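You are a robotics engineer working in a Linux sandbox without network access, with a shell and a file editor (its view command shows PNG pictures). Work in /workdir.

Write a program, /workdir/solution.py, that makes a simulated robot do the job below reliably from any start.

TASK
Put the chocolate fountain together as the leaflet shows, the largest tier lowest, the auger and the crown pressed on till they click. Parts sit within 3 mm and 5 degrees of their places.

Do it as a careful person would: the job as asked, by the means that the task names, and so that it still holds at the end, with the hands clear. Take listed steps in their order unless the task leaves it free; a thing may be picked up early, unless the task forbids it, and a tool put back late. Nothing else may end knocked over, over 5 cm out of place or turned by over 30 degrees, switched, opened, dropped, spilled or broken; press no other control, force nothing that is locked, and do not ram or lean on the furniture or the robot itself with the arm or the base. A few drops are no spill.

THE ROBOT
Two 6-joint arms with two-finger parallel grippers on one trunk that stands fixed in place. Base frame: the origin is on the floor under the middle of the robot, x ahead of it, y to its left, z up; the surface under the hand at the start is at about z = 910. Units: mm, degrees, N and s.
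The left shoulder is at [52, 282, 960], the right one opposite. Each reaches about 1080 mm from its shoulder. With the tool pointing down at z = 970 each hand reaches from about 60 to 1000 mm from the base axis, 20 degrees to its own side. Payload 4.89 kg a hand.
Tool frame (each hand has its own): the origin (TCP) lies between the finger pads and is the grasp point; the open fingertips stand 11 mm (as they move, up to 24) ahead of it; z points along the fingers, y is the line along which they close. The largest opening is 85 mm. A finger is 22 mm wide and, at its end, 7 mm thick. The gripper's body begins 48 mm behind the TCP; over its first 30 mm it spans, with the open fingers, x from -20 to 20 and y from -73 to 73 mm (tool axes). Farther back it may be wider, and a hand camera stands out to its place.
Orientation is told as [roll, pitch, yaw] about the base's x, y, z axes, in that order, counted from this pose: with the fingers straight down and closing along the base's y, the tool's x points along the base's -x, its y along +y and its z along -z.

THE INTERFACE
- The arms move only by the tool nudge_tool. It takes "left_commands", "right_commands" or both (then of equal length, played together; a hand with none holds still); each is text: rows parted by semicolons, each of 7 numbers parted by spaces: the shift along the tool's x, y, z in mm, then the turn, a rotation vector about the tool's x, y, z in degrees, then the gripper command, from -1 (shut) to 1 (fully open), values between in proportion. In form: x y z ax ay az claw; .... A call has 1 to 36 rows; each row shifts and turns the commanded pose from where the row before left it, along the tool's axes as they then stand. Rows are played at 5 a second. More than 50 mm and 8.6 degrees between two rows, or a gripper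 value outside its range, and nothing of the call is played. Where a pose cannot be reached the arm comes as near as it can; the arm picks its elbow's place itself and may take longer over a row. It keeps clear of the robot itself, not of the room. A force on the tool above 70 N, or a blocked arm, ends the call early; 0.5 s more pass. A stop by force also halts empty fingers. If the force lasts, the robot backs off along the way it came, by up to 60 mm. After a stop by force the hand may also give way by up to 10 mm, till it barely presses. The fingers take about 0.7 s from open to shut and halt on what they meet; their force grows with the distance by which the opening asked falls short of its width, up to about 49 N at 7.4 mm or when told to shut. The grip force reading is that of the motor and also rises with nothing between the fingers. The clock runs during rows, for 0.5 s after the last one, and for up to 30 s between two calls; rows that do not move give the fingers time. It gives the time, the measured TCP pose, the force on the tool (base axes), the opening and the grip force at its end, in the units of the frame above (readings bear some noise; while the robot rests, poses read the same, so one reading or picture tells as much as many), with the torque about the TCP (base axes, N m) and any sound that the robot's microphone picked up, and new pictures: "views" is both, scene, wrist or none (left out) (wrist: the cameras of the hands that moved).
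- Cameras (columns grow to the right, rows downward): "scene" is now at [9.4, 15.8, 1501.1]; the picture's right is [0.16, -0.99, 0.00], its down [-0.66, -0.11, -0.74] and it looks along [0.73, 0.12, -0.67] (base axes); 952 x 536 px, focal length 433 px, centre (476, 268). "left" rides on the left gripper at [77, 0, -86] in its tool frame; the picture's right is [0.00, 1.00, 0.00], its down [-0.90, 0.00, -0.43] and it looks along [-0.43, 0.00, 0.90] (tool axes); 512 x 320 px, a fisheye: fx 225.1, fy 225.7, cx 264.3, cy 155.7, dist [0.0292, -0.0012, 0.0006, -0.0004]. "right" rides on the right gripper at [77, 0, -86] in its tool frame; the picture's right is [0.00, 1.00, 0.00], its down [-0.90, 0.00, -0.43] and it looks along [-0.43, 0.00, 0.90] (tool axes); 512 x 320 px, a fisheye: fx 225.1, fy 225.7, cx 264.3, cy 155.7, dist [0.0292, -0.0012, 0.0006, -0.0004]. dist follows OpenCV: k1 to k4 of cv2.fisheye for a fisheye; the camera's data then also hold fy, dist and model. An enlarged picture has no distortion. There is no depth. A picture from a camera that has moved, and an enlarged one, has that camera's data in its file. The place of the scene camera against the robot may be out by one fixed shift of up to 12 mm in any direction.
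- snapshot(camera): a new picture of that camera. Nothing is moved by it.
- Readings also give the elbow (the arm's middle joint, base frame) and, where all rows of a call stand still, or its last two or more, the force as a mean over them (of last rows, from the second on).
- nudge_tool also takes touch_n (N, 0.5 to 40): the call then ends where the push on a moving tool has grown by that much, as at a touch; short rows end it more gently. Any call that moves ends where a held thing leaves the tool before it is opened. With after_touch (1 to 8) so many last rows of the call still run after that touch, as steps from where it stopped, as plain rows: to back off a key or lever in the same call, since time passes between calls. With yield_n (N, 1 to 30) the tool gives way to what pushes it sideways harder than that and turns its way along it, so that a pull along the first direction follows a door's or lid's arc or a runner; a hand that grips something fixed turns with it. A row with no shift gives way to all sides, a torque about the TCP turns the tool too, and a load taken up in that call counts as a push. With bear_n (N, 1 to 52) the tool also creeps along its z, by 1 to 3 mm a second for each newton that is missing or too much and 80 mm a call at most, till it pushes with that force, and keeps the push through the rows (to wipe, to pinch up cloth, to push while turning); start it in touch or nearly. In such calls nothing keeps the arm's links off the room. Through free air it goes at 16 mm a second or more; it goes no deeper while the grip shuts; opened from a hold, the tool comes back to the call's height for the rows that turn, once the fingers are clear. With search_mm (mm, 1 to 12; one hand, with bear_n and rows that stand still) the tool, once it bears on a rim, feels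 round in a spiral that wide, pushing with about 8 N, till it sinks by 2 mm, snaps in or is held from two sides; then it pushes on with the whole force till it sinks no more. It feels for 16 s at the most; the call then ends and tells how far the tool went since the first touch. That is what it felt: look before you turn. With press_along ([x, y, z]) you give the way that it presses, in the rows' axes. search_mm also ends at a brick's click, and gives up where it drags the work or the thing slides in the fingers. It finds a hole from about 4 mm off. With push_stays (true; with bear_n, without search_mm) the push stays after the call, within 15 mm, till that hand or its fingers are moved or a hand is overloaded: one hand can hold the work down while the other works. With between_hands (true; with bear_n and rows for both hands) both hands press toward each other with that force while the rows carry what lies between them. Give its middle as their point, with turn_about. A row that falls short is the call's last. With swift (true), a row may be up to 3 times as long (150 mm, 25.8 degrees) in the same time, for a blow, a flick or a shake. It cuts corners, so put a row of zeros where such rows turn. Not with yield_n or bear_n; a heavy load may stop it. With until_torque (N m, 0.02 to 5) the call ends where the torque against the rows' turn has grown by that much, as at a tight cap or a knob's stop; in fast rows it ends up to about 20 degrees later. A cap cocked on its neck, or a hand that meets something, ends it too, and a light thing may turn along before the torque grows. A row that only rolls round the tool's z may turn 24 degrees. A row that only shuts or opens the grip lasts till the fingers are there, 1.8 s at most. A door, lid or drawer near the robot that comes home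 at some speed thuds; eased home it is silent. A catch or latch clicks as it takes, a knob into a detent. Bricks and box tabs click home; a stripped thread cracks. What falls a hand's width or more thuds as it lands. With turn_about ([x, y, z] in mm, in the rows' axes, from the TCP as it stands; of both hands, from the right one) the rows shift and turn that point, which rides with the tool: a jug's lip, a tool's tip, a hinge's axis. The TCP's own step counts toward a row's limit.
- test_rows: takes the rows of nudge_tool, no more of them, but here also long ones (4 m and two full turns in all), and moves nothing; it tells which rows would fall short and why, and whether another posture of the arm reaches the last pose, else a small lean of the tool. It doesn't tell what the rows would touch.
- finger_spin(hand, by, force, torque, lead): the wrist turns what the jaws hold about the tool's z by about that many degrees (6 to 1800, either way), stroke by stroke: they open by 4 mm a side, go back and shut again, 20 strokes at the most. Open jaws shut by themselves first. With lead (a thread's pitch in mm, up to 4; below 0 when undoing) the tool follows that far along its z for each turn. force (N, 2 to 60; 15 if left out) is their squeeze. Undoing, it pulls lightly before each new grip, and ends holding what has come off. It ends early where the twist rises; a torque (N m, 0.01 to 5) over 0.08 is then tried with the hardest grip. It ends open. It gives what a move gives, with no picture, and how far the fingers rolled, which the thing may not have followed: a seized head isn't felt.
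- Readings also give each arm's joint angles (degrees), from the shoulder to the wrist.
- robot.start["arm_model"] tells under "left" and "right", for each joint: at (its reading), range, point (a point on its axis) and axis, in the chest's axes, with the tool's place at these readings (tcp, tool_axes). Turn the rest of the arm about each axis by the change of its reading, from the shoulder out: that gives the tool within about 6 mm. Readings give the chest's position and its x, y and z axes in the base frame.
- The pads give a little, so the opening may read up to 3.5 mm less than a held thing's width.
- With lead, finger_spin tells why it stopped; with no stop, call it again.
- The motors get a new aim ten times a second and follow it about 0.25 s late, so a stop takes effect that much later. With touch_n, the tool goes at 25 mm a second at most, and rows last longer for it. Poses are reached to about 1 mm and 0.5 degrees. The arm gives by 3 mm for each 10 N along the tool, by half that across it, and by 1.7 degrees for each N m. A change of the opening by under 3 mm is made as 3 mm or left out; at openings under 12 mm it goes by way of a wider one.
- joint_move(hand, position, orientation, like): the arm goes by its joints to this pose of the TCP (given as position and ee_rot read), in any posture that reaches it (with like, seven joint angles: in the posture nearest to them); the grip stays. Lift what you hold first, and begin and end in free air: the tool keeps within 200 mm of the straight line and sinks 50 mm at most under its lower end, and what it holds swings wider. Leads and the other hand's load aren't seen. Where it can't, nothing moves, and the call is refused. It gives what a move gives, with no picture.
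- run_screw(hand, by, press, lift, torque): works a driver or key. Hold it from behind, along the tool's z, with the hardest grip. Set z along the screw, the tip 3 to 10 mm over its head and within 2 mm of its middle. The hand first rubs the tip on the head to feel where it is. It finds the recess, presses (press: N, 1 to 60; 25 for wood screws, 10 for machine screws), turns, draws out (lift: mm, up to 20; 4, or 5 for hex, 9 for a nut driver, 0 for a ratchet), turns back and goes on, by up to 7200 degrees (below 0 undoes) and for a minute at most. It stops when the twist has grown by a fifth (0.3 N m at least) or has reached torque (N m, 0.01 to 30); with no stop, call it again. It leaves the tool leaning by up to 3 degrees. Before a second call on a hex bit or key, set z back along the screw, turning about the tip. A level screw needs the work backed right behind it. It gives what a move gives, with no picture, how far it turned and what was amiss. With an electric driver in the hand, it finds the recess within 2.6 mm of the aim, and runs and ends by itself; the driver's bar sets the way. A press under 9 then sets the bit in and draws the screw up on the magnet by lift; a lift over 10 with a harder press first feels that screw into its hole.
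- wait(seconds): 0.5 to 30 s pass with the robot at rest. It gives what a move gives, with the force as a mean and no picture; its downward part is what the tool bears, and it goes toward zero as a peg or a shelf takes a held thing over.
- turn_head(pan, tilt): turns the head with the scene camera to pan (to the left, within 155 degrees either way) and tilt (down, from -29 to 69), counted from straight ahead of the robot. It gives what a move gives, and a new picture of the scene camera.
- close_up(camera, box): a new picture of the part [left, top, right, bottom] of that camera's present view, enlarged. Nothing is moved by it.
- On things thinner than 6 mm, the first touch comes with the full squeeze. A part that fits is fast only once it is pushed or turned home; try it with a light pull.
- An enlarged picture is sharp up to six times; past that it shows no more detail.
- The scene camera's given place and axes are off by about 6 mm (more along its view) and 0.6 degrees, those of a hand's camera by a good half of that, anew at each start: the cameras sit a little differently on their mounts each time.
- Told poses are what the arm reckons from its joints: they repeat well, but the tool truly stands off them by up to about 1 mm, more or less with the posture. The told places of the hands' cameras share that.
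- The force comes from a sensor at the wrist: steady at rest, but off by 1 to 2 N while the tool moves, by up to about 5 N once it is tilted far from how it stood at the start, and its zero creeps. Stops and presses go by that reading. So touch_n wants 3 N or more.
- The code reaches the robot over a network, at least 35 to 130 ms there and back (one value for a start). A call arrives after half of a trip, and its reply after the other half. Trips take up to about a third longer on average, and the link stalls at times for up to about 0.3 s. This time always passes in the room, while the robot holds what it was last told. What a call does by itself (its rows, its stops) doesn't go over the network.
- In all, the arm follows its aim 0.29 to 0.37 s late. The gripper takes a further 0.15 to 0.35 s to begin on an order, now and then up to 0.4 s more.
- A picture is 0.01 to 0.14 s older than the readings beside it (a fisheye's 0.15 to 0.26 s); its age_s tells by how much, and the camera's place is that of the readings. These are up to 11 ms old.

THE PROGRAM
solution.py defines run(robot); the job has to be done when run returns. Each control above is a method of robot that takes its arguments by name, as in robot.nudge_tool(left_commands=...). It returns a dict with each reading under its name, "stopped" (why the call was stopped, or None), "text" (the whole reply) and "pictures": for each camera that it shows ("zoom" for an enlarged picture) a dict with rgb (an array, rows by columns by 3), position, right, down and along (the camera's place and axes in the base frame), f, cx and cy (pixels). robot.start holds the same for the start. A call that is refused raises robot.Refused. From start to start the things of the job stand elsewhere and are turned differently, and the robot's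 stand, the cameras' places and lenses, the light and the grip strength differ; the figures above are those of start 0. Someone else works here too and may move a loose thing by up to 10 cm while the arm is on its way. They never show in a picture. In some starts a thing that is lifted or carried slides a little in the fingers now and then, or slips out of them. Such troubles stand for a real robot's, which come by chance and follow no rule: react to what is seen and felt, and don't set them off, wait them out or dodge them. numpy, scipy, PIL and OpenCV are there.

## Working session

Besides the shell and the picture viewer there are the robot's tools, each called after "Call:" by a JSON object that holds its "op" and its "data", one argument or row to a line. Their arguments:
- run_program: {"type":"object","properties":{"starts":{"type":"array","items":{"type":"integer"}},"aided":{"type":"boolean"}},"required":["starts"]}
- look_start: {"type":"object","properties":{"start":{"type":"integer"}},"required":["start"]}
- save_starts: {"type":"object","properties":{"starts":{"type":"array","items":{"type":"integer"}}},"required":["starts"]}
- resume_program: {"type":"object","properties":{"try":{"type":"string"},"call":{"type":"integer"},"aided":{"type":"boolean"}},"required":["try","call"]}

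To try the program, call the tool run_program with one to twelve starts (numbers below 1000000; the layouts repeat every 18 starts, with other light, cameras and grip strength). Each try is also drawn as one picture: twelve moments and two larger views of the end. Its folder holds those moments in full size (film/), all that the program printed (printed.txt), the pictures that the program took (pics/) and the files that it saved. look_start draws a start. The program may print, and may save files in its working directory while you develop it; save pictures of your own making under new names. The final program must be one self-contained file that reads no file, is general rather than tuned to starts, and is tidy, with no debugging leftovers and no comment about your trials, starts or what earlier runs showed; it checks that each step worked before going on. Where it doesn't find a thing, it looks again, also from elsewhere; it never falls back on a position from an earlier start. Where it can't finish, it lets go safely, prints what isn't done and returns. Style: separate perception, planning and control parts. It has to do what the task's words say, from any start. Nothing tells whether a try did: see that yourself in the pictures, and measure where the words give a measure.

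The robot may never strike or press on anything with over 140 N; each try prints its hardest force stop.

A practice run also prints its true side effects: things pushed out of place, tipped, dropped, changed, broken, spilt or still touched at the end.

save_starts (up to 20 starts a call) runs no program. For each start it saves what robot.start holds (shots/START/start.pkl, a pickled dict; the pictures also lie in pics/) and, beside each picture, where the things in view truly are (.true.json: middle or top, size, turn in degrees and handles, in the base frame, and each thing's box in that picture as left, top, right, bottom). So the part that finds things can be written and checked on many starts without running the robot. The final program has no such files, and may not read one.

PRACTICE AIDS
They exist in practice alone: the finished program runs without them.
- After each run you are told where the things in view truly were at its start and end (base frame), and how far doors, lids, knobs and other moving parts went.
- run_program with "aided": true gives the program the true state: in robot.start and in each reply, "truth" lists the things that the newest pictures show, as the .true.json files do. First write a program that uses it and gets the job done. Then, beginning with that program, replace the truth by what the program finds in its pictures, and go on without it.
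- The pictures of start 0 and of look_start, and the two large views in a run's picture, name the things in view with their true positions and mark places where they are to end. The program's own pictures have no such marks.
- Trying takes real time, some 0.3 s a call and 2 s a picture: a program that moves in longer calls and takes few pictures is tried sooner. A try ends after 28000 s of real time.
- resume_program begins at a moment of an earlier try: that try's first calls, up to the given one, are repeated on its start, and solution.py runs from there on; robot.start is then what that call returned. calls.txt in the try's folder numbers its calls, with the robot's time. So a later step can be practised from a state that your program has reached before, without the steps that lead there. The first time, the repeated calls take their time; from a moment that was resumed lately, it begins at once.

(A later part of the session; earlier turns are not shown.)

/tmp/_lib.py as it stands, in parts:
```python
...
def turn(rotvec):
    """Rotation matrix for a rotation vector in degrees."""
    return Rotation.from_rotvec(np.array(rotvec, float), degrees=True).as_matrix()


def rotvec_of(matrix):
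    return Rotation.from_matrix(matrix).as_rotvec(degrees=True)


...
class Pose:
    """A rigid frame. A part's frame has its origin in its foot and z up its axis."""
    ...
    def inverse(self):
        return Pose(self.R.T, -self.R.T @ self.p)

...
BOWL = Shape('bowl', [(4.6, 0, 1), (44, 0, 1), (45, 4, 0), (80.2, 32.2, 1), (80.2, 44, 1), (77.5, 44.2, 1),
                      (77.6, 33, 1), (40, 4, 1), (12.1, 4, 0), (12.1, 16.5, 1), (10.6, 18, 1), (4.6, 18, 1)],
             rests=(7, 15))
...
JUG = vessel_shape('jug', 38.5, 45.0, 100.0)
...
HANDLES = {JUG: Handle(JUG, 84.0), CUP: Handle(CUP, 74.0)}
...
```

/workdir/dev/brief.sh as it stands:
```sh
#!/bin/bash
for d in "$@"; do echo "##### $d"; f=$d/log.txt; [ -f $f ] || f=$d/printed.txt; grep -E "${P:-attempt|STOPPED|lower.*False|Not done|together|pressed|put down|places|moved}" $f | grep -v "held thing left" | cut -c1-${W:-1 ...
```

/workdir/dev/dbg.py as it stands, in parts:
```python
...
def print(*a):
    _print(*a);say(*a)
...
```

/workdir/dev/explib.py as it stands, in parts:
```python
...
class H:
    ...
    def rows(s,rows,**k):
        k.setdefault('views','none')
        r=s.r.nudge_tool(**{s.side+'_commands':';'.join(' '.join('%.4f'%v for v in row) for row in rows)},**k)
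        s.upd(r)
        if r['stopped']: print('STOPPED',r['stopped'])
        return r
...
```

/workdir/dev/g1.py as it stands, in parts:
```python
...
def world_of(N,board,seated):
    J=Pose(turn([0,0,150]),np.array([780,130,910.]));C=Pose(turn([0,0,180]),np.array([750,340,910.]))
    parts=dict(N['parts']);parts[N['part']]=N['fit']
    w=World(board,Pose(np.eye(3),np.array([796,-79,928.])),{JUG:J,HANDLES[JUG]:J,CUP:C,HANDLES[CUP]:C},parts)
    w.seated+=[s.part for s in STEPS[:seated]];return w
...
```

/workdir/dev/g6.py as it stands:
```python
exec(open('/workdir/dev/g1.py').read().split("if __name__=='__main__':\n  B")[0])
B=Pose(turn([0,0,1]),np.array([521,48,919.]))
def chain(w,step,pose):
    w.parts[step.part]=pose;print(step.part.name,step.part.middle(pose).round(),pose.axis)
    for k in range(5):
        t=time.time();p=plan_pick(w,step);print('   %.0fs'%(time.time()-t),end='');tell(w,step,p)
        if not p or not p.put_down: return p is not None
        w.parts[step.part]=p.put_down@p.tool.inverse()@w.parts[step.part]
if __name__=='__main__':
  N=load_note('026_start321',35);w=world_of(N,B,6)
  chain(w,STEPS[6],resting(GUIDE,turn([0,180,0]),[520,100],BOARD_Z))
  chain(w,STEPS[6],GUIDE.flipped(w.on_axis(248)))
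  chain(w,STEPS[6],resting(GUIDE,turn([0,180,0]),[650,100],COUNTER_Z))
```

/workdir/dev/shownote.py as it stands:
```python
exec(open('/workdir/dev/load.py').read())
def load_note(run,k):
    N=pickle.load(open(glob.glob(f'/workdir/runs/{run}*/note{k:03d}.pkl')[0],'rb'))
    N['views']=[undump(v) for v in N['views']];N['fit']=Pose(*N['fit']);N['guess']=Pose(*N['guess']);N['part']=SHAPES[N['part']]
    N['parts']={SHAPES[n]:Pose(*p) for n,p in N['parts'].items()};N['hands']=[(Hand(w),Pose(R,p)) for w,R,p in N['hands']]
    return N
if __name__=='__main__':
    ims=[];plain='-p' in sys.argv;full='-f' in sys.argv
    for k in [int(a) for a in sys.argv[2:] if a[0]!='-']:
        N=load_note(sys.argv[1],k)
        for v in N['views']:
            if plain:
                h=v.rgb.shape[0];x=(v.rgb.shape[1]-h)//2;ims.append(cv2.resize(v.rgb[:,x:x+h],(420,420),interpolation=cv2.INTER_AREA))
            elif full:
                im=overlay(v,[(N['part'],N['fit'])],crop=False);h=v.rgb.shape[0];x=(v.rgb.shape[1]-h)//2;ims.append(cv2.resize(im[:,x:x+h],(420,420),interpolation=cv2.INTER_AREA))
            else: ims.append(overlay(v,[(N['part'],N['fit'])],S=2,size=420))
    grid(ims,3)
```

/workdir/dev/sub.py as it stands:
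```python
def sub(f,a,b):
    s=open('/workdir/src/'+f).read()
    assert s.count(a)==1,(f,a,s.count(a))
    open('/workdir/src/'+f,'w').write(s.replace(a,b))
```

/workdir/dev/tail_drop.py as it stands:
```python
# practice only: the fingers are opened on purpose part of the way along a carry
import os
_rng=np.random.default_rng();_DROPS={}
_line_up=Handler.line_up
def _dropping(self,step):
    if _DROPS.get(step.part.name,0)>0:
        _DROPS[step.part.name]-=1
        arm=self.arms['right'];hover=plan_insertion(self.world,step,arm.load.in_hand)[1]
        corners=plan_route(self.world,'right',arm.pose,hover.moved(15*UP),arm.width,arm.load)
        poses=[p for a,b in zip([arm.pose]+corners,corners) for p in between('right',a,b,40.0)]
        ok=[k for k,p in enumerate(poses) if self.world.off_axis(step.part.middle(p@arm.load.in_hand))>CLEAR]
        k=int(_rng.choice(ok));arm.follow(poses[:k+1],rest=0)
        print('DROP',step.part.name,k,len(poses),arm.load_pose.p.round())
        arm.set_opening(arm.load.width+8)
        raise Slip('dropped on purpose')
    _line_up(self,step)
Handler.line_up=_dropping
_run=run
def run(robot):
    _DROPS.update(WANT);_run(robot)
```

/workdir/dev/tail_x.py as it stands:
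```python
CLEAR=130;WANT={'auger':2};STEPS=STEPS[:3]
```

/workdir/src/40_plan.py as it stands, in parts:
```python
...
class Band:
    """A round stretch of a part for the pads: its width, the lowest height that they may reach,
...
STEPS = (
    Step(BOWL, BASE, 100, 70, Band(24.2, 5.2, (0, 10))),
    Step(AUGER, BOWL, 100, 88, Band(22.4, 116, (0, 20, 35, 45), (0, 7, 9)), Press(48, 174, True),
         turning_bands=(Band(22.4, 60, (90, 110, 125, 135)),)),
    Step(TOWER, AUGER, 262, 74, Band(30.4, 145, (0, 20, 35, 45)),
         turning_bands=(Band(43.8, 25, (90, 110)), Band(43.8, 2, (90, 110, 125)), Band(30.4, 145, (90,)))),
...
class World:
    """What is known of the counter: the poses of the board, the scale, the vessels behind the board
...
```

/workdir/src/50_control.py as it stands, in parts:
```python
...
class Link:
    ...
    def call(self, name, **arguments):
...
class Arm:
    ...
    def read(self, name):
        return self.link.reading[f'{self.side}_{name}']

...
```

```bash
cd /workdir && grep -nE "confirm|places|attempt" runs/033_start2033/log.txt | sed -n 2,12p | cut -c1-170; W=150 P="slowly|gripped|put down|lowered|pressed|HEARD|STOPPED|confirm auger|attempt" dev/brief.sh runs/033_start2016 runs/033_start2027 | grep -v tower | head -60; python3 dev/shownote.py 033_start2033 8 9 -f
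```

```text
20:[59] #5 confirm auger [740.57 202.57 920.78] d [-2.05  0.56  1.83] tilt 0.04 m 0.42 [0.5  0.04]
25:[67] auger, attempt 1: dropped on purpose
27:[77] places [array([859., 503., 942.]), array([886., 520., 924.]), array([ 784.,  250., 1006.]), array([935., 518., 926.]), array([905., 502., 943.]), array([ 745.,  1
28:[81] #6 confirm auger [948.52 507.95 936.42] d [ 2.74  1.11 -1.57] tilt 86.83 m 0.15 [0.09 0.22]
29:[84] #7 confirm auger [975.89 520.95 922.07] d [ 2.97 -0.6   0.24] tilt 89.70 m 0.17 [0.14 0.2 ]
30:[89] #8 confirm auger [787.72 246.29 919.71] d [ 3.08 -4.28  0.78] tilt 2.72 m 0.11 [0.09 0.12]
31:[102] places [array([815., 169., 929.]), array([843., 165., 924.]), array([ 784.,  252., 1007.]), array([ 808.,  258., 1015.]), array([ 646., -193.,  995.])]
32:[105] #9 confirm auger [730.86 176.87 932.86] d [ 2.17  0.35 -1.77] tilt 93.54 m 0.54 [0.56 0.42]
33:[108] #10 confirm auger [731.19 176.96 932.6 ] d [ 0.33  0.09 -0.25] tilt 93.43 m 0.54 [0.56 0.42]
34:[108] auger, attempt 2: no grip found for the auger
36:[116] places [array([ 780., -124.,  925.]), array([ 770.,  244., 1016.]), array([859., 503., 942.]), array([796., 253., 997.]), array([886., 520., 924.]), array([934.,
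##### runs/033_start2016
[39] gripped right 24.00 41.00 [-0.1  0.5  0.7] [-0.08  0.35  0.21]
[48] lowered [-0.22  0.03 70.42] [-0.2  0.  -1.6]
[59] #5 confirm auger [652.65 244.92 920.41] d [-1.34 -0.74  1.21] tilt 0.20 m 0.38 [0.23 0.47]
[65] gripped right 22.50 40.80 [-0.4  0.1  0.5] [ 0.73 -0.41  0.66]
[68] HEARD thud
[68] auger, attempt 1: dropped on purpose
[82] #6 confirm auger [589.02 -28.45 919.52] d [ 2.76 -0.25 -0.11] tilt 0.19 m 0.51 [0.39 0.53]
[85] #7 confirm auger [589.52 -28.46 919.03] d [0.77 0.53 0.03] tilt 0.27 m 0.47 [0.3  0.55]
[90] gripped right 22.50 40.70 [-0.2  0.2  0.7] [ 0.24 -0.23 -0.4 ]
[93] HEARD thud
[93] auger, attempt 2: dropped on purpose
[107] #8 confirm auger [585.65 -90.57 920.27] d [ 5.48 -1.06  0.98] tilt 0.51 m 0.47 [0.29 0.53]
[110] #9 confirm auger [586.26 -90.73 918.98] d [ 0.69  0.44 -0.02] tilt 0.28 m 0.48 [0.39 0.51]
[115] gripped right 21.90 40.80 [0.2 0.2 0.9] [ 0.65 -0.1   0.6 ]
[123] lowered [-0.09  0.53 90.33] [-0.3  0.6  0.5]
[124] HEARD snap
[124] pressed [ 606.  -236.  1132.7] [-3.1 -0.9 46. ] snap None
[141] gripped right 30.30 40.20 [-0.2  0.5  1.3] [-0.63 -0.67  0.12]
[152] lowered [ 0.42 -0.66 74.66] [0.2 0.9 1.1]
##### runs/033_start2027
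[42] gripped right 23.70 47.30 [-0.1  0.3  0.8] [0.09 0.42 0.41]
[50] lowered [ 0.16  0.47 78.55] [ 0.2 -1.2 -2.2]
[54] STOPPED stopped in row 12 (right hand): it sank and bears again, or is held from two sides; the commanded pose is now the measured one
[54] pressed [ 578.9 -378.7 1008.9] [ 0.5  0.5 -1.7] None stopped in row 12 (right hand): it sank and bears again, or is held from two sides; the comm
[56] lowered [ 0.87 -0.62 69.89] [ 0.   0.3 -2.2]
[67] #6 confirm auger [655.04  94.85 918.99] d [ 1.32  0.06 -0.11] tilt 0.13 m 0.43 [0.41 0.42]
[72] gripped right 22.30 46.90 [-0.6 -0.8  0.2] [-0.29 -0.57 -0.14]
[75] auger, attempt 1: dropped on purpose
[91] #7 confirm auger [595.65 -57.28 919.02] d [ 0.83 -0.06 -0.32] tilt 0.32 m 0.61 [0.51 0.61]
[94] #8 confirm auger [595.23 -57.25 919.09] d [-0.51  0.17  0.09] tilt 0.32 m 0.59 [0.5 0.6]
[99] gripped right 22.30 46.90 [ 0.3 -0.1 -0.1] [ 0.57 -0.32 -0.5 ]
[102] HEARD thud
[102] auger, attempt 2: dropped on purpose
[118] #9 confirm auger [ 577.35 -246.72  920.25] d [-0.28  0.09  0.72] tilt 0.39 m 0.57 [0.45 0.58]
[121] #10 confirm auger [ 577.91 -246.86  919.45] d [ 0.12 -0.1   0.45] tilt 0.09 m 0.52 [0.45 0.53]
[126] gripped right 22.10 46.90 [-0.1  0.1  0. ] [ 0.5   0.06 -0.2 ]
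[134] lowered [ 0.58  0.75 90.14] [0.6 1.6 0.9]
[135] HEARD snap
[135] pressed [ 578.4 -378.3 1128.4] [ 0.5  3.1 41.7] snap None
[151] gripped right 30.40 46.80 [-0.5  0.1 -0.5] [-0.28 -0.07  0.29]
[153] HEARD thud
[177] gripped right 29.90 46.90 [-0.1  0.6 -0.2] [-0.27  0.39  0.59]
[188] lowered [-0.03 -0.27 74.23] [0.1 0.3 0.4]
```

View /workdir/pics/a.png

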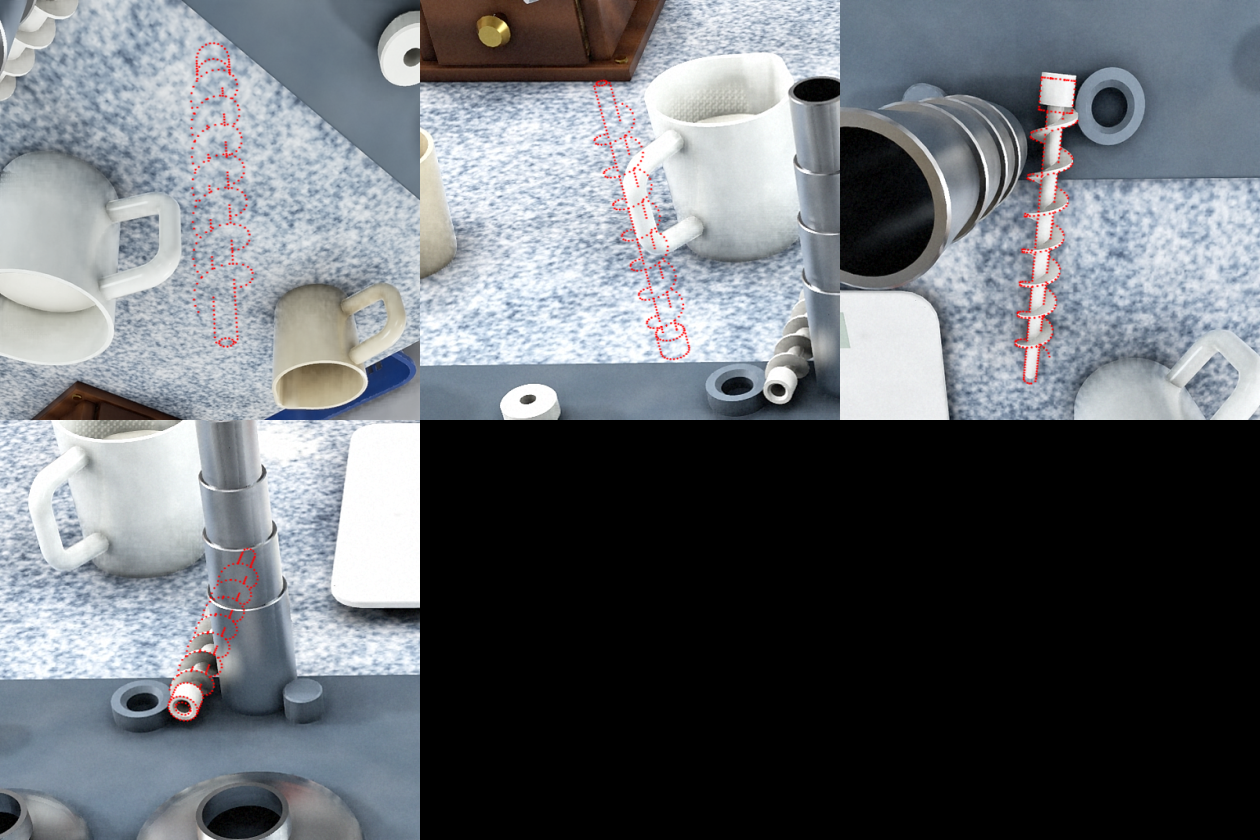

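```bash
cd /workdir && python3 - <<'E'
exec(open('dev/sub.py').read())
sub('40_plan.py',"turning_bands=(Band(22.4, 60, (90, 110, 125, 135)),)),","""turning_bands=(Band(22.4, 70, (90, 110, 70)), Band(22.4, 100, (90, 70)), Band(22.4, 130, (90, 70, 50)),
                        Band(22.4, 40, (90, 110)), Band(22.4, 16, (90, 110, 130)))),""")
E
cat > dev/h3.py <<'E'
exec(open('/workdir/dev/g6.py').read().split("if __name__=='__main__':\n  N")[0])
exec(open('/workdir/dev/callib.py').read().split("\n",1)[1])
N=load_note('033_start2033',10)
print(open('/workdir/runs/033_start2033/log.txt').read().split('\n')[1:3],open('/workdir/runs/033_start2033/log.txt').read()[:50])
B=Pose(turn([0,0,1]),np.array([671,148,919.]))
w=world_of(N,B,1)
J=Pose(turn([0,0,120]),np.array([930,230,910.]))
w=World(B,Pose(np.eye(3),np.array([950,20,928.])),{JUG:J,HANDLES[JUG]:J},w.parts);w.seated+=[BOWL]
chain(w,STEPS[1],N['fit'])
E
python3 dev/h3.py
python3 - <<'E'
s=open('/workdir/dev/tail_drop.py').read()
a=s.index("        k=int(_rng");b=s.index("        raise Slip")
s=s[:a]+"""        k=int(_rng.choice(ok));k=max(k-1,0);rows=[];here=arm.pose;claw=2*min(arm.load.width+10,85)/85-1
        for n,p in enumerate(poses[:k+4][:36]):
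            d=here.inverse()@p;here=p;rows.append(' '.join(f'{v:.3f}' for v in (*d.p,*rotvec_of(d.R),claw if n>=k-1 else -1)))
        self.arms['right'].link.call('nudge_tool',views='none',right_commands=';'.join(rows));arm.claw=claw
        print('DROP',step.part.name,k,len(poses),(poses[min(k+1,len(poses)-1)]@arm.load.in_hand).p.round())
"""+s[b:]
open('/workdir/dev/tail_drop.py','w').write(s)
E
echo "CLEAR=170;WANT={'auger':2,'tower':1};STEPS=STEPS[:3]" > dev/tail_x.py; dev/build.sh dev/dbg.py dev/tail_drop.py dev/tail_x.py
```

```text
[' vessel jug [930.02 230.25 911.23] 0.30 0.39', ' vessel cup [900.55 439.56 910.81] 0.32 0.43']  survey 0.50 [673. 141. 919.] base [ 677. -280.  9
auger [818. 169. 927.] [ 0.99 -0.09 -0.06]
   6s   left 22.4 70 open 38.4 lean 90 roll -19 tool [-0.09 -0.32 -0.94] put (array([709.23,  25.83, 930.2 ]), array([-0.87, -0.5 ,  0.  ]))
   0s   right 22.4 116 open 38.4 lean 45 roll 0 tool [ 0.61  0.35 -0.71] put None
```

Call:
{"op": "run_program", "data": {
  "starts": [2034,2036,2038,2039,2041,2043,2045,2048]
}}

```text
start 2034: the program ran to its end; ended at 699 s after 287 calls; force stops 0; side effects: none; picture: runs/034_start2034/film.png
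truly, at the start (base frame, mm): fountain motor base middle [603.0, -236.0, 960.0], turned -90.0 degrees; fountain bowl middle [546.0, -29.0, 941.0], turned -174.0 degrees; fountain tower middle [654.0, 155.0, 1009.0], turned -90.0 degrees; large tier middle [544.0, 163.0, 934.0], turned -90.0 degrees; medium tier middle [512.0, 347.0, 934.0], turned 61.0 degrees; small tier middle [523.0, 485.0, 932.0], turned 147.0 degrees; auger guide middle [703.0, 58.0, 922.0], turned 54.0 degrees; auger middle [654.0, 245.0, 1006.0], turned -90.0 degrees; fountain crown middle [656.0, 317.0, 938.0], turned -34.0 degrees; fountain parts board middle [584.0, 185.0, 922.0], turned -90.0 degrees
truly, at the end (base frame, mm): fountain motor base middle [603.0, -236.0, 960.0], turned -90.0 degrees; fountain bowl middle [606.0, -237.0, 1002.0], turned 157.0 degrees; fountain tower middle [606.0, -237.0, 1074.0], turned -76.0 degrees; large tier middle [544.0, 163.0, 934.0], turned -90.0 degrees; medium tier middle [512.0, 347.0, 934.0], turned 61.0 degrees; small tier middle [523.0, 485.0, 932.0], turned 147.0 degrees; auger guide middle [703.0, 58.0, 922.0], turned 53.0 degrees; auger middle [607.0, -236.0, 1085.0], turned 75.0 degrees; fountain crown middle [656.0, 317.0, 938.0], turned -34.0 degrees; leaflet middle [593.0, -553.0, 1043.0], turned -91.0 degrees
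truly, parts that move: baking top drawer slides from 0 (shut) to 355 (open) mm: 0 at the start, 0 to 0 on the way, 0 at the end; kitchen scale tare button slides from 0 (shut) to 2 (open) mm: -0 at the start, -0 to -0 on the way, -0 at the end; mill crank turns from 0 (shut) to 360 (open) degrees: 0 at the start, 0 to 0 on the way, 0 at the end; mixing left drawer slides from 0 (shut) to 355 (open) mm: 0 at the start, 0 to 0 on the way, 0 at the end; press arm turns from -62 (shut) to 0 (open) degrees: -61.8 at the start, -61.8 to -61.8 on the way, -61.8 at the end; baking second drawer slides from 0 (shut) to 355 (open) mm: 0 at the start, 0 to 0 on the way, 0 at the end
DROP auger 12 26 [601.  46. 960.]
auger, attempt 1: dropped on purpose
DROP auger 23 40 [582. -90. 985.]
auger, attempt 2: dropped on purpose
auger, attempt 3: the auger is not where it was
DROP tower 0 19 [641. 119. 966.]
tower, attempt 1: dropped on purpose
tower, attempt 2: the tower slipped from the fingers
tower, attempt 3: the tower slipped from the fingers
tower, attempt 4: the tower slipped from the fingers
The fountain is put together.

start 2036: the program ran to its end; ended at 476 s after 208 calls; force stops 0; side effects: none; picture: runs/034_start2036/film.png
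truly, at the start (base frame, mm): fountain motor base middle [644.0, -227.0, 960.0], turned -93.0 degrees; fountain bowl middle [688.0, -36.0, 941.0], turned -90.0 degrees; fountain tower middle [757.0, 130.0, 1009.0], turned -90.0 degrees; large tier middle [647.0, 137.0, 934.0], turned -90.0 degrees; medium tier middle [638.0, 277.0, 934.0], turned -90.0 degrees; small tier middle [585.0, 440.0, 931.0], turned 145.0 degrees; auger guide middle [759.0, 270.0, 928.0], turned -169.0 degrees; auger middle [757.0, 220.0, 1006.0], turned -90.0 degrees; fountain crown middle [719.0, 413.0, 938.0], turned 61.0 degrees
truly, at the end (base frame, mm): fountain motor base middle [644.0, -227.0, 960.0], turned -93.0 degrees; fountain bowl middle [648.0, -227.0, 1002.0], turned -99.0 degrees; fountain tower middle [648.0, -227.0, 1074.0], turned -128.0 degrees; large tier middle [647.0, 137.0, 934.0], turned -90.0 degrees; medium tier middle [638.0, 277.0, 934.0], turned -90.0 degrees; small tier middle [585.0, 440.0, 931.0], turned 145.0 degrees; auger guide middle [759.0, 270.0, 928.0], turned -169.0 degrees; auger middle [648.0, -227.0, 1085.0], turned -86.0 degrees; fountain crown middle [719.0, 413.0, 938.0], turned 61.0 degrees; leaflet middle [684.0, -554.0, 1043.0], turned -92.0 degrees
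truly, parts that move: kitchen scale tare button slides from 0 (shut) to 2 (open) mm: -0 at the start, -0 to -0 on the way, -0 at the end; mixing left drawer slides from 0 (shut) to 355 (open) mm: 0 at the start, 0 to 0 on the way, 0 at the end; baking top drawer slides from 0 (shut) to 355 (open) mm: 0 at the start, 0 to 0 on the way, 0 at the end
DROP auger 10 23 [698.  22. 975.]
auger, attempt 1: dropped on purpose
DROP auger 0 21 [725.  38. 971.]
auger, attempt 2: dropped on purpose
DROP tower 4 19 [ 676.    7. 1002.]
tower, attempt 1: dropped on purpose
The fountain is put together.

start 2038: the program ran to its end; ended at 454 s after 207 calls; force stops 0; side effects: none; picture: runs/034_start2038/film.png
truly, at the start (base frame, mm): fountain motor base middle [587.0, -269.0, 960.0], turned -90.0 degrees; fountain bowl middle [577.0, -54.0, 941.0], turned -91.0 degrees; fountain tower middle [651.0, 110.0, 1009.0], turned -91.0 degrees; large tier middle [503.0, 115.0, 934.0], turned -78.0 degrees; medium tier middle [537.0, 261.0, 934.0], turned -91.0 degrees; small tier middle [537.0, 430.0, 934.0], turned -42.0 degrees; auger guide middle [664.0, 263.0, 928.0], turned 94.0 degrees; auger middle [653.0, 200.0, 1006.0], turned -91.0 degrees; fountain crown middle [666.0, 380.0, 938.0], turned -72.0 degrees; fountain parts board middle [582.0, 141.0, 922.0], turned -91.0 degrees; cream jug middle [810.0, 242.0, 960.0], turned 150.0 degrees; bean cup middle [777.0, 440.0, 948.0], turned -180.0 degrees
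truly, at the end (base frame, mm): fountain motor base middle [587.0, -269.0, 960.0], turned -90.0 degrees; fountain bowl middle [591.0, -270.0, 1002.0], turned -116.0 degrees; fountain tower middle [591.0, -270.0, 1074.0], turned -122.0 degrees; large tier middle [503.0, 115.0, 934.0], turned -78.0 degrees; medium tier middle [537.0, 261.0, 934.0], turned -91.0 degrees; small tier middle [537.0, 430.0, 934.0], turned -42.0 degrees; auger guide middle [664.0, 263.0, 928.0], turned 94.0 degrees; auger middle [591.0, -269.0, 1085.0], turned -148.0 degrees; fountain crown middle [666.0, 380.0, 938.0], turned -72.0 degrees; leaflet middle [564.0, -603.0, 1043.0], turned -90.0 degrees
truly, parts that move: baking top drawer slides from 0 (shut) to 355 (open) mm: 0 at the start, 0 to 0 on the way, 0 at the end; kitchen scale tare button slides from 0 (shut) to 2 (open) mm: -0 at the start, -0 to -0 on the way, -0 at the end; mixing left drawer slides from 0 (shut) to 355 (open) mm: 0 at the start, 0 to 0 on the way, 0 at the end
DROP auger 5 27 [590. 140. 974.]
auger, attempt 1: dropped on purpose
DROP auger 2 20 [581.  63. 953.]
auger, attempt 2: dropped on purpose
DROP tower 7 20 [ 564.  -87. 1014.]
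tower, attempt 1: dropped on purpose
The fountain is put together.

start 2039: the program ran to its end; ended at 490 s after 212 calls; force stops 0; side effects: none; picture: runs/034_start2039/film.png
truly, at the start (base frame, mm): fountain motor base middle [510.0, -374.0, 960.0], turned -92.0 degrees; fountain bowl middle [503.0, -169.0, 941.0], turned -3.0 degrees; fountain tower middle [631.0, -84.0, 1009.0], turned -26.0 degrees; large tier middle [502.0, 35.0, 934.0], turned -89.0 degrees; medium tier middle [492.0, 175.0, 934.0], turned -89.0 degrees; small tier middle [471.0, 314.0, 934.0], turned -165.0 degrees; auger guide middle [588.0, 207.0, 928.0], turned -18.0 degrees; auger middle [611.0, 119.0, 1006.0], turned -89.0 degrees; fountain crown middle [612.0, 303.0, 938.0], turned 73.0 degrees; bean cup middle [727.0, 340.0, 948.0], turned -180.0 degrees; cream jug middle [760.0, 142.0, 960.0], turned 150.0 degrees; fountain parts board middle [541.0, 58.0, 922.0], turned -89.0 degrees; orange half middle [720.0, -354.0, 940.0], turned 90.0 degrees; kitchen scale tare button middle [714.0, -135.0, 929.0], slid to -0.0 (shut 0.0, open 2.0); orange half middle [732.0, -437.0, 940.0], turned 90.0 degrees; mill crank middle [966.0, 330.0, 1120.0], turned to 0.0 degrees (shut 0.0, open 360.0)
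truly, at the end (base frame, mm): fountain motor base middle [510.0, -374.0, 960.0], turned -92.0 degrees; fountain bowl middle [514.0, -374.0, 1002.0], turned -18.0 degrees; fountain tower middle [514.0, -375.0, 1074.0], turned -54.0 degrees; large tier middle [501.0, 36.0, 934.0], turned -89.0 degrees; medium tier middle [492.0, 175.0, 934.0], turned -89.0 degrees; small tier middle [471.0, 314.0, 934.0], turned -165.0 degrees; auger guide middle [588.0, 207.0, 928.0], turned -18.0 degrees; auger middle [514.0, -374.0, 1085.0], turned 84.0 degrees; fountain crown middle [612.0, 303.0, 938.0], turned 73.0 degrees; leaflet middle [522.0, -709.0, 1043.0], turned -87.0 degrees
truly, parts that move: kitchen scale tare button slides from 0 (shut) to 2 (open) mm: -0 at the start, -0 to -0 on the way, -0 at the end; mill crank turns from 0 (shut) to 360 (open) degrees: 0 at the start, 0 to 0 on the way, 0 at the end; baking top drawer slides from 0 (shut) to 355 (open) mm: 0 at the start, 0 to 0 on the way, 0 at the end; press arm turns from -62 (shut) to 0 (open) degrees: -61.8 at the start, -61.8 to -61.8 on the way, -61.8 at the end; mixing left drawer slides from 0 (shut) to 355 (open) mm: 0 at the start, 0 to 0 on the way, 0 at the end
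DROP auger 0 21 [596.  84. 959.]
auger, attempt 1: dropped on purpose
DROP auger 14 36 [ 531. -146.  963.]
auger, attempt 2: dropped on purpose
DROP tower 9 22 [ 588. -186. 1016.]
tower, attempt 1: dropped on purpose
The fountain is put together.

start 2041: the program ran to its end; ended at 556 s after 233 calls; force stops 0; side effects: none; picture: runs/034_start2041/film.png
truly, at the start (base frame, mm): fountain motor base middle [610.0, -358.0, 960.0], turned -80.0 degrees; fountain bowl middle [517.0, -152.0, 941.0], turned 19.0 degrees; fountain tower middle [807.0, 73.0, 931.0], turned 62.0 degrees; large tier middle [530.0, 22.0, 934.0], turned -90.0 degrees; medium tier middle [521.0, 162.0, 934.0], turned -90.0 degrees; small tier middle [513.0, 339.0, 933.0], turned 0.0 degrees; auger guide middle [673.0, 198.0, 928.0], turned 51.0 degrees; auger middle [640.0, 105.0, 1006.0], turned -90.0 degrees; fountain crown middle [648.0, 298.0, 938.0], turned 60.0 degrees; fountain parts board middle [570.0, 45.0, 922.0], turned -90.0 degrees; bean cup middle [777.0, 340.0, 948.0], turned -180.0 degrees; cream jug middle [810.0, 142.0, 960.0], turned 150.0 degrees
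truly, at the end (base frame, mm): fountain motor base middle [610.0, -358.0, 960.0], turned -80.0 degrees; fountain bowl middle [615.0, -357.0, 1002.0], turned 10.0 degrees; fountain tower middle [614.0, -357.0, 1074.0], turned 74.0 degrees; large tier middle [530.0, 22.0, 934.0], turned -90.0 degrees; medium tier middle [521.0, 162.0, 934.0], turned -90.0 degrees; small tier middle [513.0, 339.0, 933.0], turned 0.0 degrees; auger guide middle [673.0, 198.0, 928.0], turned 51.0 degrees; auger middle [615.0, -357.0, 1085.0], turned -30.0 degrees; fountain crown middle [648.0, 298.0, 938.0], turned 60.0 degrees; leaflet middle [586.0, -675.0, 1043.0], turned -88.0 degrees
truly, parts that move: mill crank turns from 0 (shut) to 360 (open) degrees: 0 at the start, 0 to 0 on the way, 0 at the end; kitchen scale tare button slides from 0 (shut) to 2 (open) mm: -0 at the start, -0 to -0 on the way, -0 at the end; mixing left drawer slides from 0 (shut) to 355 (open) mm: 0 at the start, 0 to 0 on the way, 0 at the end; baking top drawer slides from 0 (shut) to 355 (open) mm: 0 at the start, 0 to 0 on the way, 0 at the end
DROP auger 8 23 [602. -71. 954.]
auger, attempt 1: dropped on purpose
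DROP auger 0 27 [527. -79. 965.]
auger, attempt 2: dropped on purpose
DROP tower 20 38 [521. -83. 975.]
tower, attempt 1: dropped on purpose
The fountain is put together.

start 2043: the program ran to its end; ended at 833 s after 321 calls; force stops 0; side effects: none; picture: runs/034_start2043/film.png
truly, at the start (base frame, mm): fountain motor base middle [543.0, -327.0, 960.0], turned -90.0 degrees; fountain bowl middle [524.0, -115.0, 941.0], turned -174.0 degrees; fountain tower middle [593.0, 223.0, 1009.0], turned 134.0 degrees; large tier middle [500.0, 65.0, 934.0], turned -91.0 degrees; medium tier middle [495.0, 205.0, 934.0], turned -91.0 degrees; small tier middle [512.0, 339.0, 934.0], turned -37.0 degrees; auger guide middle [605.0, 373.0, 928.0], turned -93.0 degrees; auger middle [612.0, 145.0, 1006.0], turned -91.0 degrees; fountain crown middle [605.0, 315.0, 938.0], turned -91.0 degrees; kitchen scale tare button middle [714.0, -85.0, 929.0], slid to -0.0 (shut 0.0, open 2.0); orange half middle [720.0, -304.0, 940.0], turned 90.0 degrees; fountain parts board middle [541.0, 86.0, 922.0], turned -91.0 degrees; dessert spoon middle [789.0, -172.0, 914.0], turned 178.0 degrees; orange half middle [732.0, -387.0, 940.0], turned 90.0 degrees; cream jug middle [760.0, 192.0, 960.0], turned 150.0 degrees; serving board middle [730.0, -387.0, 916.0], turned 90.0 degrees
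truly, at the end (base frame, mm): fountain motor base middle [543.0, -327.0, 960.0], turned -90.0 degrees; fountain bowl middle [547.0, -327.0, 1002.0], turned 167.0 degrees; fountain tower middle [546.0, -327.0, 1074.0], turned 81.0 degrees; large tier middle [500.0, 65.0, 934.0], turned -91.0 degrees; medium tier middle [495.0, 205.0, 934.0], turned -91.0 degrees; small tier middle [512.0, 339.0, 934.0], turned -37.0 degrees; auger guide middle [605.0, 373.0, 928.0], turned -93.0 degrees; auger middle [547.0, -327.0, 1085.0], turned 40.0 degrees; fountain crown middle [605.0, 315.0, 938.0], turned -91.0 degrees; leaflet middle [529.0, -655.0, 1043.0], turned -94.0 degrees
truly, parts that move: kitchen scale tare button slides from 0 (shut) to 2 (open) mm: -0 at the start, -0 to -0 on the way, -0 at the end; baking top drawer slides from 0 (shut) to 355 (open) mm: 0 at the start, 0 to 0 on the way, 0 at the end; mill crank turns from 0 (shut) to 360 (open) degrees: 0 at the start, 0 to 0 on the way, 0 at the end; mixing left drawer slides from 0 (shut) to 355 (open) mm: 0 at the start, 0 to 0 on the way, 0 at the end; grounds drawer slides from 0 (shut) to 80 (open) mm: 0 at the start, 0 to 0 on the way, 0 at the end
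DROP auger 1 24 [582. 102. 980.]
auger, attempt 1: dropped on purpose
auger, attempt 2: the grip on the auger is not as planned
auger, attempt 3: the grip on the auger is not as planned
DROP auger 9 27 [499. -65. 967.]
auger, attempt 4: dropped on purpose
DROP tower 7 23 [ 537.  -68. 1000.]
tower, attempt 1: dropped on purpose
The fountain is put together.

start 2045: the program ran to its end; ended at 613 s after 232 calls; force stops 0; side effects: none; picture: runs/034_start2045/film.png
truly, at the start (base frame, mm): fountain motor base middle [573.0, -378.0, 960.0], turned -90.0 degrees; fountain bowl middle [560.0, -194.0, 941.0], turned 87.0 degrees; fountain tower middle [684.0, -67.0, 1009.0], turned -103.0 degrees; large tier middle [544.0, 13.0, 934.0], turned -90.0 degrees; medium tier middle [557.0, 150.0, 934.0], turned 106.0 degrees; small tier middle [495.0, 336.0, 931.0], turned 20.0 degrees; auger guide middle [702.0, 13.0, 923.0], turned 84.0 degrees; auger middle [654.0, 95.0, 1006.0], turned -90.0 degrees; fountain crown middle [632.0, 303.0, 938.0], turned 83.0 degrees; fountain parts board middle [584.0, 35.0, 922.0], turned -90.0 degrees
truly, at the end (base frame, mm): fountain motor base middle [573.0, -378.0, 960.0], turned -90.0 degrees; fountain bowl middle [577.0, -378.0, 1002.0], turned 79.0 degrees; fountain tower middle [577.0, -378.0, 1074.0], turned -117.0 degrees; large tier middle [544.0, 13.0, 934.0], turned -90.0 degrees; medium tier middle [557.0, 150.0, 934.0], turned 106.0 degrees; small tier middle [495.0, 336.0, 931.0], turned 20.0 degrees; auger guide middle [702.0, 13.0, 923.0], turned 84.0 degrees; auger middle [578.0, -378.0, 1085.0], turned -111.0 degrees; fountain crown middle [632.0, 303.0, 938.0], turned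 83.0 degrees; leaflet middle [581.0, -718.0, 1043.0], turned -91.0 degrees
truly, parts that move: kitchen scale tare button slides from 0 (shut) to 2 (open) mm: -0 at the start, -0 to -0 on the way, -0 at the end; mixing left drawer slides from 0 (shut) to 355 (open) mm: 0 at the start, 0 to 0 on the way, 0 at the end; baking top drawer slides from 0 (shut) to 355 (open) mm: 0 at the start, 0 to 0 on the way, 0 at the end; grounds drawer slides from 0 (shut) to 80 (open) mm: 0 at the start, 0 to 0 on the way, 0 at the end
DROP auger 0 24 [637.  74. 968.]
auger, attempt 1: dropped on purpose
DROP auger 8 27 [ 537. -114.  967.]
auger, attempt 2: dropped on purpose
auger, attempt 3: the auger slipped from the fingers
DROP tower 2 25 [630. -67. 954.]
tower, attempt 1: dropped on purpose
The fountain is put together.

start 2048: the program ran to its end; ended at 846 s after 325 calls; force stops 0; side effects: none; picture: runs/034_start2048/film.png
truly, at the start (base frame, mm): fountain motor base middle [533.0, -282.0, 960.0], turned 88.0 degrees; fountain bowl middle [567.0, -68.0, 941.0], turned -100.0 degrees; fountain tower middle [593.0, 100.0, 1009.0], turned -90.0 degrees; large tier middle [483.0, 107.0, 934.0], turned -90.0 degrees; medium tier middle [448.0, 251.0, 934.0], turned 111.0 degrees; small tier middle [445.0, 389.0, 934.0], turned 148.0 degrees; auger guide middle [594.0, 244.0, 928.0], turned -108.0 degrees; auger middle [592.0, 190.0, 1006.0], turned -90.0 degrees; fountain crown middle [602.0, 333.0, 938.0], turned -132.0 degrees; fountain parts board middle [523.0, 129.0, 922.0], turned -90.0 degrees; cream jug middle [760.0, 192.0, 960.0], turned 150.0 degrees; bean cup middle [727.0, 390.0, 948.0], turned -180.0 degrees; kitchen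 scale tare button middle [714.0, -85.0, 929.0], slid to -0.0 (shut 0.0, open 2.0); orange half middle [720.0, -304.0, 940.0], turned 90.0 degrees
truly, at the end (base frame, mm): fountain motor base middle [532.0, -282.0, 960.0], turned 88.0 degrees; fountain bowl middle [528.0, -282.0, 1002.0], turned -114.0 degrees; fountain tower middle [528.0, -282.0, 1074.0], turned -63.0 degrees; large tier middle [483.0, 107.0, 934.0], turned -90.0 degrees; medium tier middle [448.0, 251.0, 934.0], turned 111.0 degrees; small tier middle [445.0, 389.0, 934.0], turned 148.0 degrees; auger guide middle [594.0, 244.0, 928.0], turned -108.0 degrees; auger middle [528.0, -282.0, 1085.0], turned 17.0 degrees; fountain crown middle [602.0, 333.0, 938.0], turned -132.0 degrees; leaflet middle [539.0, -646.0, 1043.0], turned -89.0 degrees
truly, parts that move: kitchen scale tare button slides from 0 (shut) to 2 (open) mm: -0 at the start, -0 to -0 on the way, -0 at the end; baking top drawer slides from 0 (shut) to 355 (open) mm: 0 at the start, 0 to 0 on the way, 0 at the end; mixing left drawer slides from 0 (shut) to 355 (open) mm: 0 at the start, 0 to 0 on the way, 0 at the end
DROP auger 15 31 [535. 112. 974.]
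auger, attempt 1: dropped on purpose
DROP auger 0 12 [488. -67. 977.]
auger, attempt 2: dropped on purpose
auger, attempt 3: the auger slipped from the fingers
DROP tower 0 19 [580.  65. 966.]
tower, attempt 1: dropped on purpose
tower, attempt 2: the tower does not go on
The fountain is put together.
```

```bash
cd /workdir && P="gripped|put down|lowered|pressed|HEARD|STOPPED|confirm|attempt|DROP|corrected|see " W=125; sed -n '/== tower/,$p' runs/034_start2034/log.txt | grep -E "$P" | cut -c1-$W | head -32; echo; sed -n '/== auger/,/attempt 4/p' runs/034_start2043/log.txt | grep -E "$P" | cut -c1-$W; echo;  sed -n '/auger, attempt 2/,$p' runs/034_start2048/log.txt | grep -E "$P" | cut -c1-$W
```

```text
[156] #19 confirm tower [654.34 155.04 919.08] d [-0.02  0.42 -0.11] tilt 0.16 m 0.40 [0.35 0.42]
[161] gripped right 30.40 40.90 [-0.2 -1.2  0.7] [ 0.14 -0.4   0.03]
[163] DROP tower 0 19 [641. 119. 966.]
[163] tower, attempt 1: dropped on purpose
[177] #20 confirm tower [645.53 133.63 941.17] d [-0.92 -0.45  0.81] tilt 89.90 m 0.57 [0.52 0.58]
[180] #21 confirm tower [645.6  133.61 941.08] d [ 0.07 -0.02 -0.09] tilt 89.90 m 0.57 [0.51 0.59]
[184] #22 confirm tower [644.11 132.1  942.08] d [-1.49 -1.51  1.  ] tilt 89.40 m 0.43 [0.26 0.59]
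[190] gripped left 30.10 41.20 [-1.7  0.3  1.5] [ 0.16 -0.45  0.19]
[192] STOPPED stopped in row 9 (left hand): the held thing left the tool; the commanded pose is now the measured one
[192] tower, attempt 2: the tower slipped from the fingers
[205] #23 confirm tower [629.66  88.88 941.3 ] d [-0.99 -0.34  0.63] tilt 89.99 m 0.60 [0.49 0.66]
[208] #24 confirm tower [629.33  88.79 941.61] d [-0.33 -0.09  0.31] tilt 89.97 m 0.58 [0.46 0.65]
[213] #25 confirm tower [628.22  87.61 941.45] d [-1.11 -1.18 -0.16] tilt 88.82 m 0.39 [0.3  0.48]
[219] gripped left 30.40 40.30 [-2.   0.5  0.9] [-0.08 -0.48  0.7 ]
[221] STOPPED stopped in row 21 (left hand): the held thing left the tool; the commanded pose is now the measured one
[221] tower, attempt 3: the tower slipped from the fingers
[234] #26 confirm tower [629.71   2.03 918.8 ] d [-0.11 -0.12  0.62] tilt 0.35 m 0.49 [0.59 0.36]
[237] #27 confirm tower [628.75   2.57 919.25] d [-1.03  0.47  0.25] tilt 0.27 m 0.50 [0.6  0.36]
[242] gripped right 30.10 41.10 [ 0.  -0.5 -0.3] [-0.11 -0.17 -0.21]
[244] HEARD thud
[244] STOPPED stopped in row 13 (right hand): the held thing left the tool; the commanded pose is now the measured one
[244] tower, attempt 4: the tower slipped from the fingers
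[258] #28 confirm tower [539.19 -62.67 919.1 ] d [-0.33 -0.02  0.72] tilt 0.36 m 0.57 [0.6 0.5]
[261] #29 confirm tower [538.58 -62.62 919.61] d [-0.8  -0.08  0.61] tilt 0.23 m 0.48 [0.43 0.49]
[266] gripped right 29.40 40.80 [ 0.2 -0.9  0.3] [-0.6  -0.13  0.79]
[274] corrected [ -0.16   0.01 -13.93] 0.18 left [-0.36 -0.19 -0.23] 0.18
[278] lowered [-1.13 -0.31 73.93] [ 0.1 -0.5  0.7]
[283] #32 see tower [ 605.22 -235.88  983.88] d [-2.66  0.46 -0.12] tilt 0.17 m 0.55 []

[59] #5 confirm auger [610.55 144.76 919.08] d [-0.33 -0.36  0.56] tilt 0.29 m 0.45 [0.39 0.46]
[64] gripped right 21.80 46.50 [ 0.1 -0.5 -1.3] [-0.27  0.36  0.35]
[66] DROP auger 1 24 [582. 102. 980.]
[66] auger, attempt 1: dropped on purpose
[80] #6 confirm auger [638.75 165.42 930.53] d [-1.53 -3.71  1.54] tilt 89.97 m 0.22 [0.19 0.23]
[83] #7 confirm auger [ 631.15 -254.3   930.04] d [ 1.44 -1.02 -1.65] tilt 89.79 m 0.20 [0.17 0.22]
[86] #8 confirm auger [ 631.59 -254.69  929.67] d [ 0.45 -0.4  -0.36] tilt 89.80 m 0.20 [0.17 0.22]
[89] #9 confirm auger [ 634.08 -254.8   927.56] d [ 2.49 -0.11 -2.11] tilt 89.88 m 0.14 [0.12 0.14]
[92] #10 confirm auger [ 631.1  -253.92  930.  ] d [-0.49  0.78  0.32] tilt 89.83 m 0.20 [0.18 0.21]
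[98] gripped right 0.00 37.80 [1.4 1.7 1.3] [-1.04  0.08 -0.37]
[99] auger, attempt 2: the grip on the auger is not as planned
[111] #11 confirm auger [636.03  -3.92 930.21] d [ 2.51  3.34 -2.03] tilt 89.97 m 0.22 [0.18 0.25]
[114] #12 confirm auger [ 641.8  -254.71  920.55] d [ 5.17  0.88 -4.63] tilt 89.76 m 0.21 [0.19 0.22]
[117] #13 confirm auger [635.17 -49.95 930.34] d [ 0.6  -0.74 -0.41] tilt 90.05 m 0.21 [0.17 0.22]
[119] #14 confirm auger [635.26 -49.88 930.26] d [ 0.09  0.06 -0.08] tilt 90.02 m 0.21 [0.17 0.23]
[124] #15 confirm auger [638.95 -53.18 926.82] d [ 3.69 -3.3  -3.44] tilt 90.07 m 0.19 [0.14 0.22]
[129] #16 confirm auger [635.41 -50.02 930.12] d [ 0.16 -0.14 -0.14] tilt 90.07 m 0.21 [0.17 0.23]
[137] gripped left 0.00 36.50 [ 0.5 -0.3  0.1] [ 0.45  0.03 -0.52]
[138] auger, attempt 3: the grip on the auger is not as planned
[149] #17 confirm auger [635.91  -3.58 930.31] d [ 0.25  2.62 -0.09] tilt 89.92 m 0.23 [0.19 0.24]
[152] #18 confirm auger [639.29 165.89 930.14] d [-1.11 -3.08  1.2 ] tilt 89.90 m 0.22 [0.19 0.23]
[155] #19 confirm auger [ 630.75 -254.4   930.56] d [10.07 -0.57 -9.84] tilt 90.04 m 0.20 [0.17 0.21]
[172] #20 confirm auger [619.89 151.72 939.85] d [-0.96  1.25  1.21] tilt 96.29 m 0.46 [0.59 0.22]
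[175] #21 confirm auger [620.01 151.79 939.78] d [ 0.11  0.07 -0.07] tilt 96.28 m 0.46 [0.59 0.23]
[178] #22 confirm auger [620.78 150.33 938.75] d [ 0.77 -1.46 -1.03] tilt 96.62 m 0.53 [0.53 0.48]
[183] gripped left 21.80 47.00 [0.4 0.3 0. ] [-0.55 -0.05  0.61]
[187] put down [500.08 -34.79 929.84] [ 0.  -0.7  0.1]
[193] #23 confirm auger [502.31 -30.32 930.86] d [2.23 4.47 1.03] tilt 89.89 m 0.57 [0.54 0.55]
[196] #24 confirm auger [502.47 -30.37 930.76] d [ 0.16 -0.05 -0.11] tilt 89.97 m 0.57 [0.55 0.54]
[201] gripped right 21.80 47.20 [-0.4 -0.9  2.5] [ 0.03 -0.57 -0.18]
[203] DROP auger 9 27 [499. -65. 967.]
[203] auger, attempt 4: dropped on purpose

[114] auger, attempt 2: dropped on purpose
[130] #10 confirm auger [486.68 -45.93 919.23] d [ 0.51  0.01 -0.58] tilt 0.46 m 0.61 [0.56 0.59]
[133] #11 confirm auger [485.2  -45.82 921.13] d [-1.49  0.17  2.13] tilt 0.32 m 0.46 [0.19 0.62]
[138] gripped right 21.90 38.50 [-0.1 -0.1  0.7] [-0.11 -0.2   0.6 ]
[140] STOPPED stopped in row 6 (right hand): the held thing left the tool; the commanded pose is now the measured one
[140] auger, attempt 3: the auger slipped from the fingers
[156] #12 confirm auger [492.03 -56.01 930.07] d [ 0.18 -0.2  -0.39] tilt 90.14 m 0.53 [0.49 0.53]
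[159] #13 confirm auger [492.18 -56.01 929.86] d [ 0.15  0.   -0.21] tilt 90.20 m 0.52 [0.48 0.52]
[164] #14 confirm auger [490.53 -55.76 931.81] d [-1.65  0.25  1.95] tilt 90.24 m 0.60 [0.6  0.54]
[169] gripped left 21.60 38.50 [-0.1 -0.6  0.1] [0.01 0.41 0.13]
[173] put down [490.67   7.   932.07] [ 0.2 -0.7  1.1]
[179] #15 confirm auger [489.45   3.83 930.88] d [-1.22 -3.18 -1.19] tilt 89.59 m 0.50 [0.43 0.53]
[185] gripped right 21.60 39.20 [ 1.9  0.8 -1.7] [-0.01 -0.19  0.46]
[193] corrected [ -2.32  -0.57 -13.81] 0.36 left [-0.34 -0.74 -0.27] 0.29
[194] lowered [ 0.68 -0.3  89.95] [1.1 1.8 3.4]
[195] HEARD snap
[195] pressed [ 507.5 -283.8 1127.5] [ 0.4  3.1 38.8] snap None
[201] #18 see auger [ 529.62 -282.16  998.56] d [ 0.85 -0.27  0.56] tilt 0.15 m 0.49 []
[206] #19 confirm tower [594.9  100.09 918.71] d [ 1.52  0.76 -1.7 ] tilt 0.33 m 0.45 [0.61 0.25]
[211] gripped right 30.30 38.30 [ 0.3 -0.2  0.7] [-0.22  0.11 -0.11]
[213] DROP tower 0 19 [580.  65. 966.]
[213] tower, attempt 1: dropped on purpose
[229] #20 confirm tower [573.39  65.73 940.16] d [ 0.34 -0.1  -0.56] tilt 90.09 m 0.56 [0.45 0.62]
[232] #21 confirm tower [573.2   65.65 940.26] d [-0.19 -0.08  0.1 ] tilt 89.93 m 0.56 [0.45 0.63]
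[235] #22 confirm tower [573.92  69.43 942.11] d [0.72 3.79 1.85] tilt 89.99 m 0.45 [0.45 0.42]
[240] gripped right 30.30 38.20 [1.5 2.5 1.6] [-0.03 -0.36  0.02]
[247] corrected [ -1.7   0.  -16.2] 0.48 left [-0.05 -0.89 -0.6 ] 0.30
[253] lowered [ -0.05  -0.21 220.4 ] [ 0.3 -2.3 -2. ]
[256] #25 see tower [ 528.82 -282.03 1130.01] d [ 0.03 -0.16 -0.39] tilt 0.36 m 0.57 []
[257] pressed [ 529.  -274.6 1297.6] [ 0.5 -2.8 -1.9] None None
[262] lowered [ -0.02  -0.37 220.01] [ 0.3 -2.5 -1.7]
[265] #26 see tower [ 528.76 -282.01 1130.26] d [-0.07  0.02  0.24] tilt 0.40 m 0.57 []
[266] pressed [ 529.  -274.6 1297.6] [ 0.3 -2.7 -2.1] None None
[271] lowered [  0.02  -0.44 219.96] [ 0.4 -2.5 -2.3]
[274] #27 see tower [ 528.76 -282.09 1129.98] d [-0.1   0.01  0.02] tilt 0.40 m 0.56 []
[275] pressed [ 529.1 -274.7 1297.2] [ 0.5 -2.3 -2.1] None None
[280] lowered [ -0.08  -0.43 219.88] [ 0.4 -2.3 -2. ]
[283] #28 see tower [ 528.74 -282.11 1129.94] d [-0.02 -0.02  0.06] tilt 0.40 m 0.57 []
[284] pressed [ 529.1 -274.7 1297.2] [ 0.3 -2.6 -2. ] None None
[289] lowered [ -0.1   -0.45 219.94] [ 0.5 -2.6 -1.9]
[292] #29 see tower [ 528.7  -282.1  1129.94] d [-0.04  0.01  0.  ] tilt 0.41 m 0.57 []
[293] pressed [ 529.1 -274.7 1297.2] [ 0.4 -2.7 -1.8] None None
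[298] lowered [ -0.14  -0.44 220.04] [ 0.2 -2.7 -1.9]
[301] #30 see tower [ 528.69 -282.1  1129.98] d [-0.01  0.   -0.06] tilt 0.41 m 0.57 []
[302] pressed [ 529.1 -274.7 1297.2] [ 0.2 -2.7 -2. ] None None
[303] tower, attempt 2: the tower does not go on
[320] #31 see tower [ 528.51 -282.89  983.63] d [-0.33 -1.23 -0.37] tilt 0.24 m 0.50 []
[323] #32 see tower [ 528.51 -281.63  984.13] d [-0.33  0.03  0.13] tilt 0.25 m 0.49 []
```

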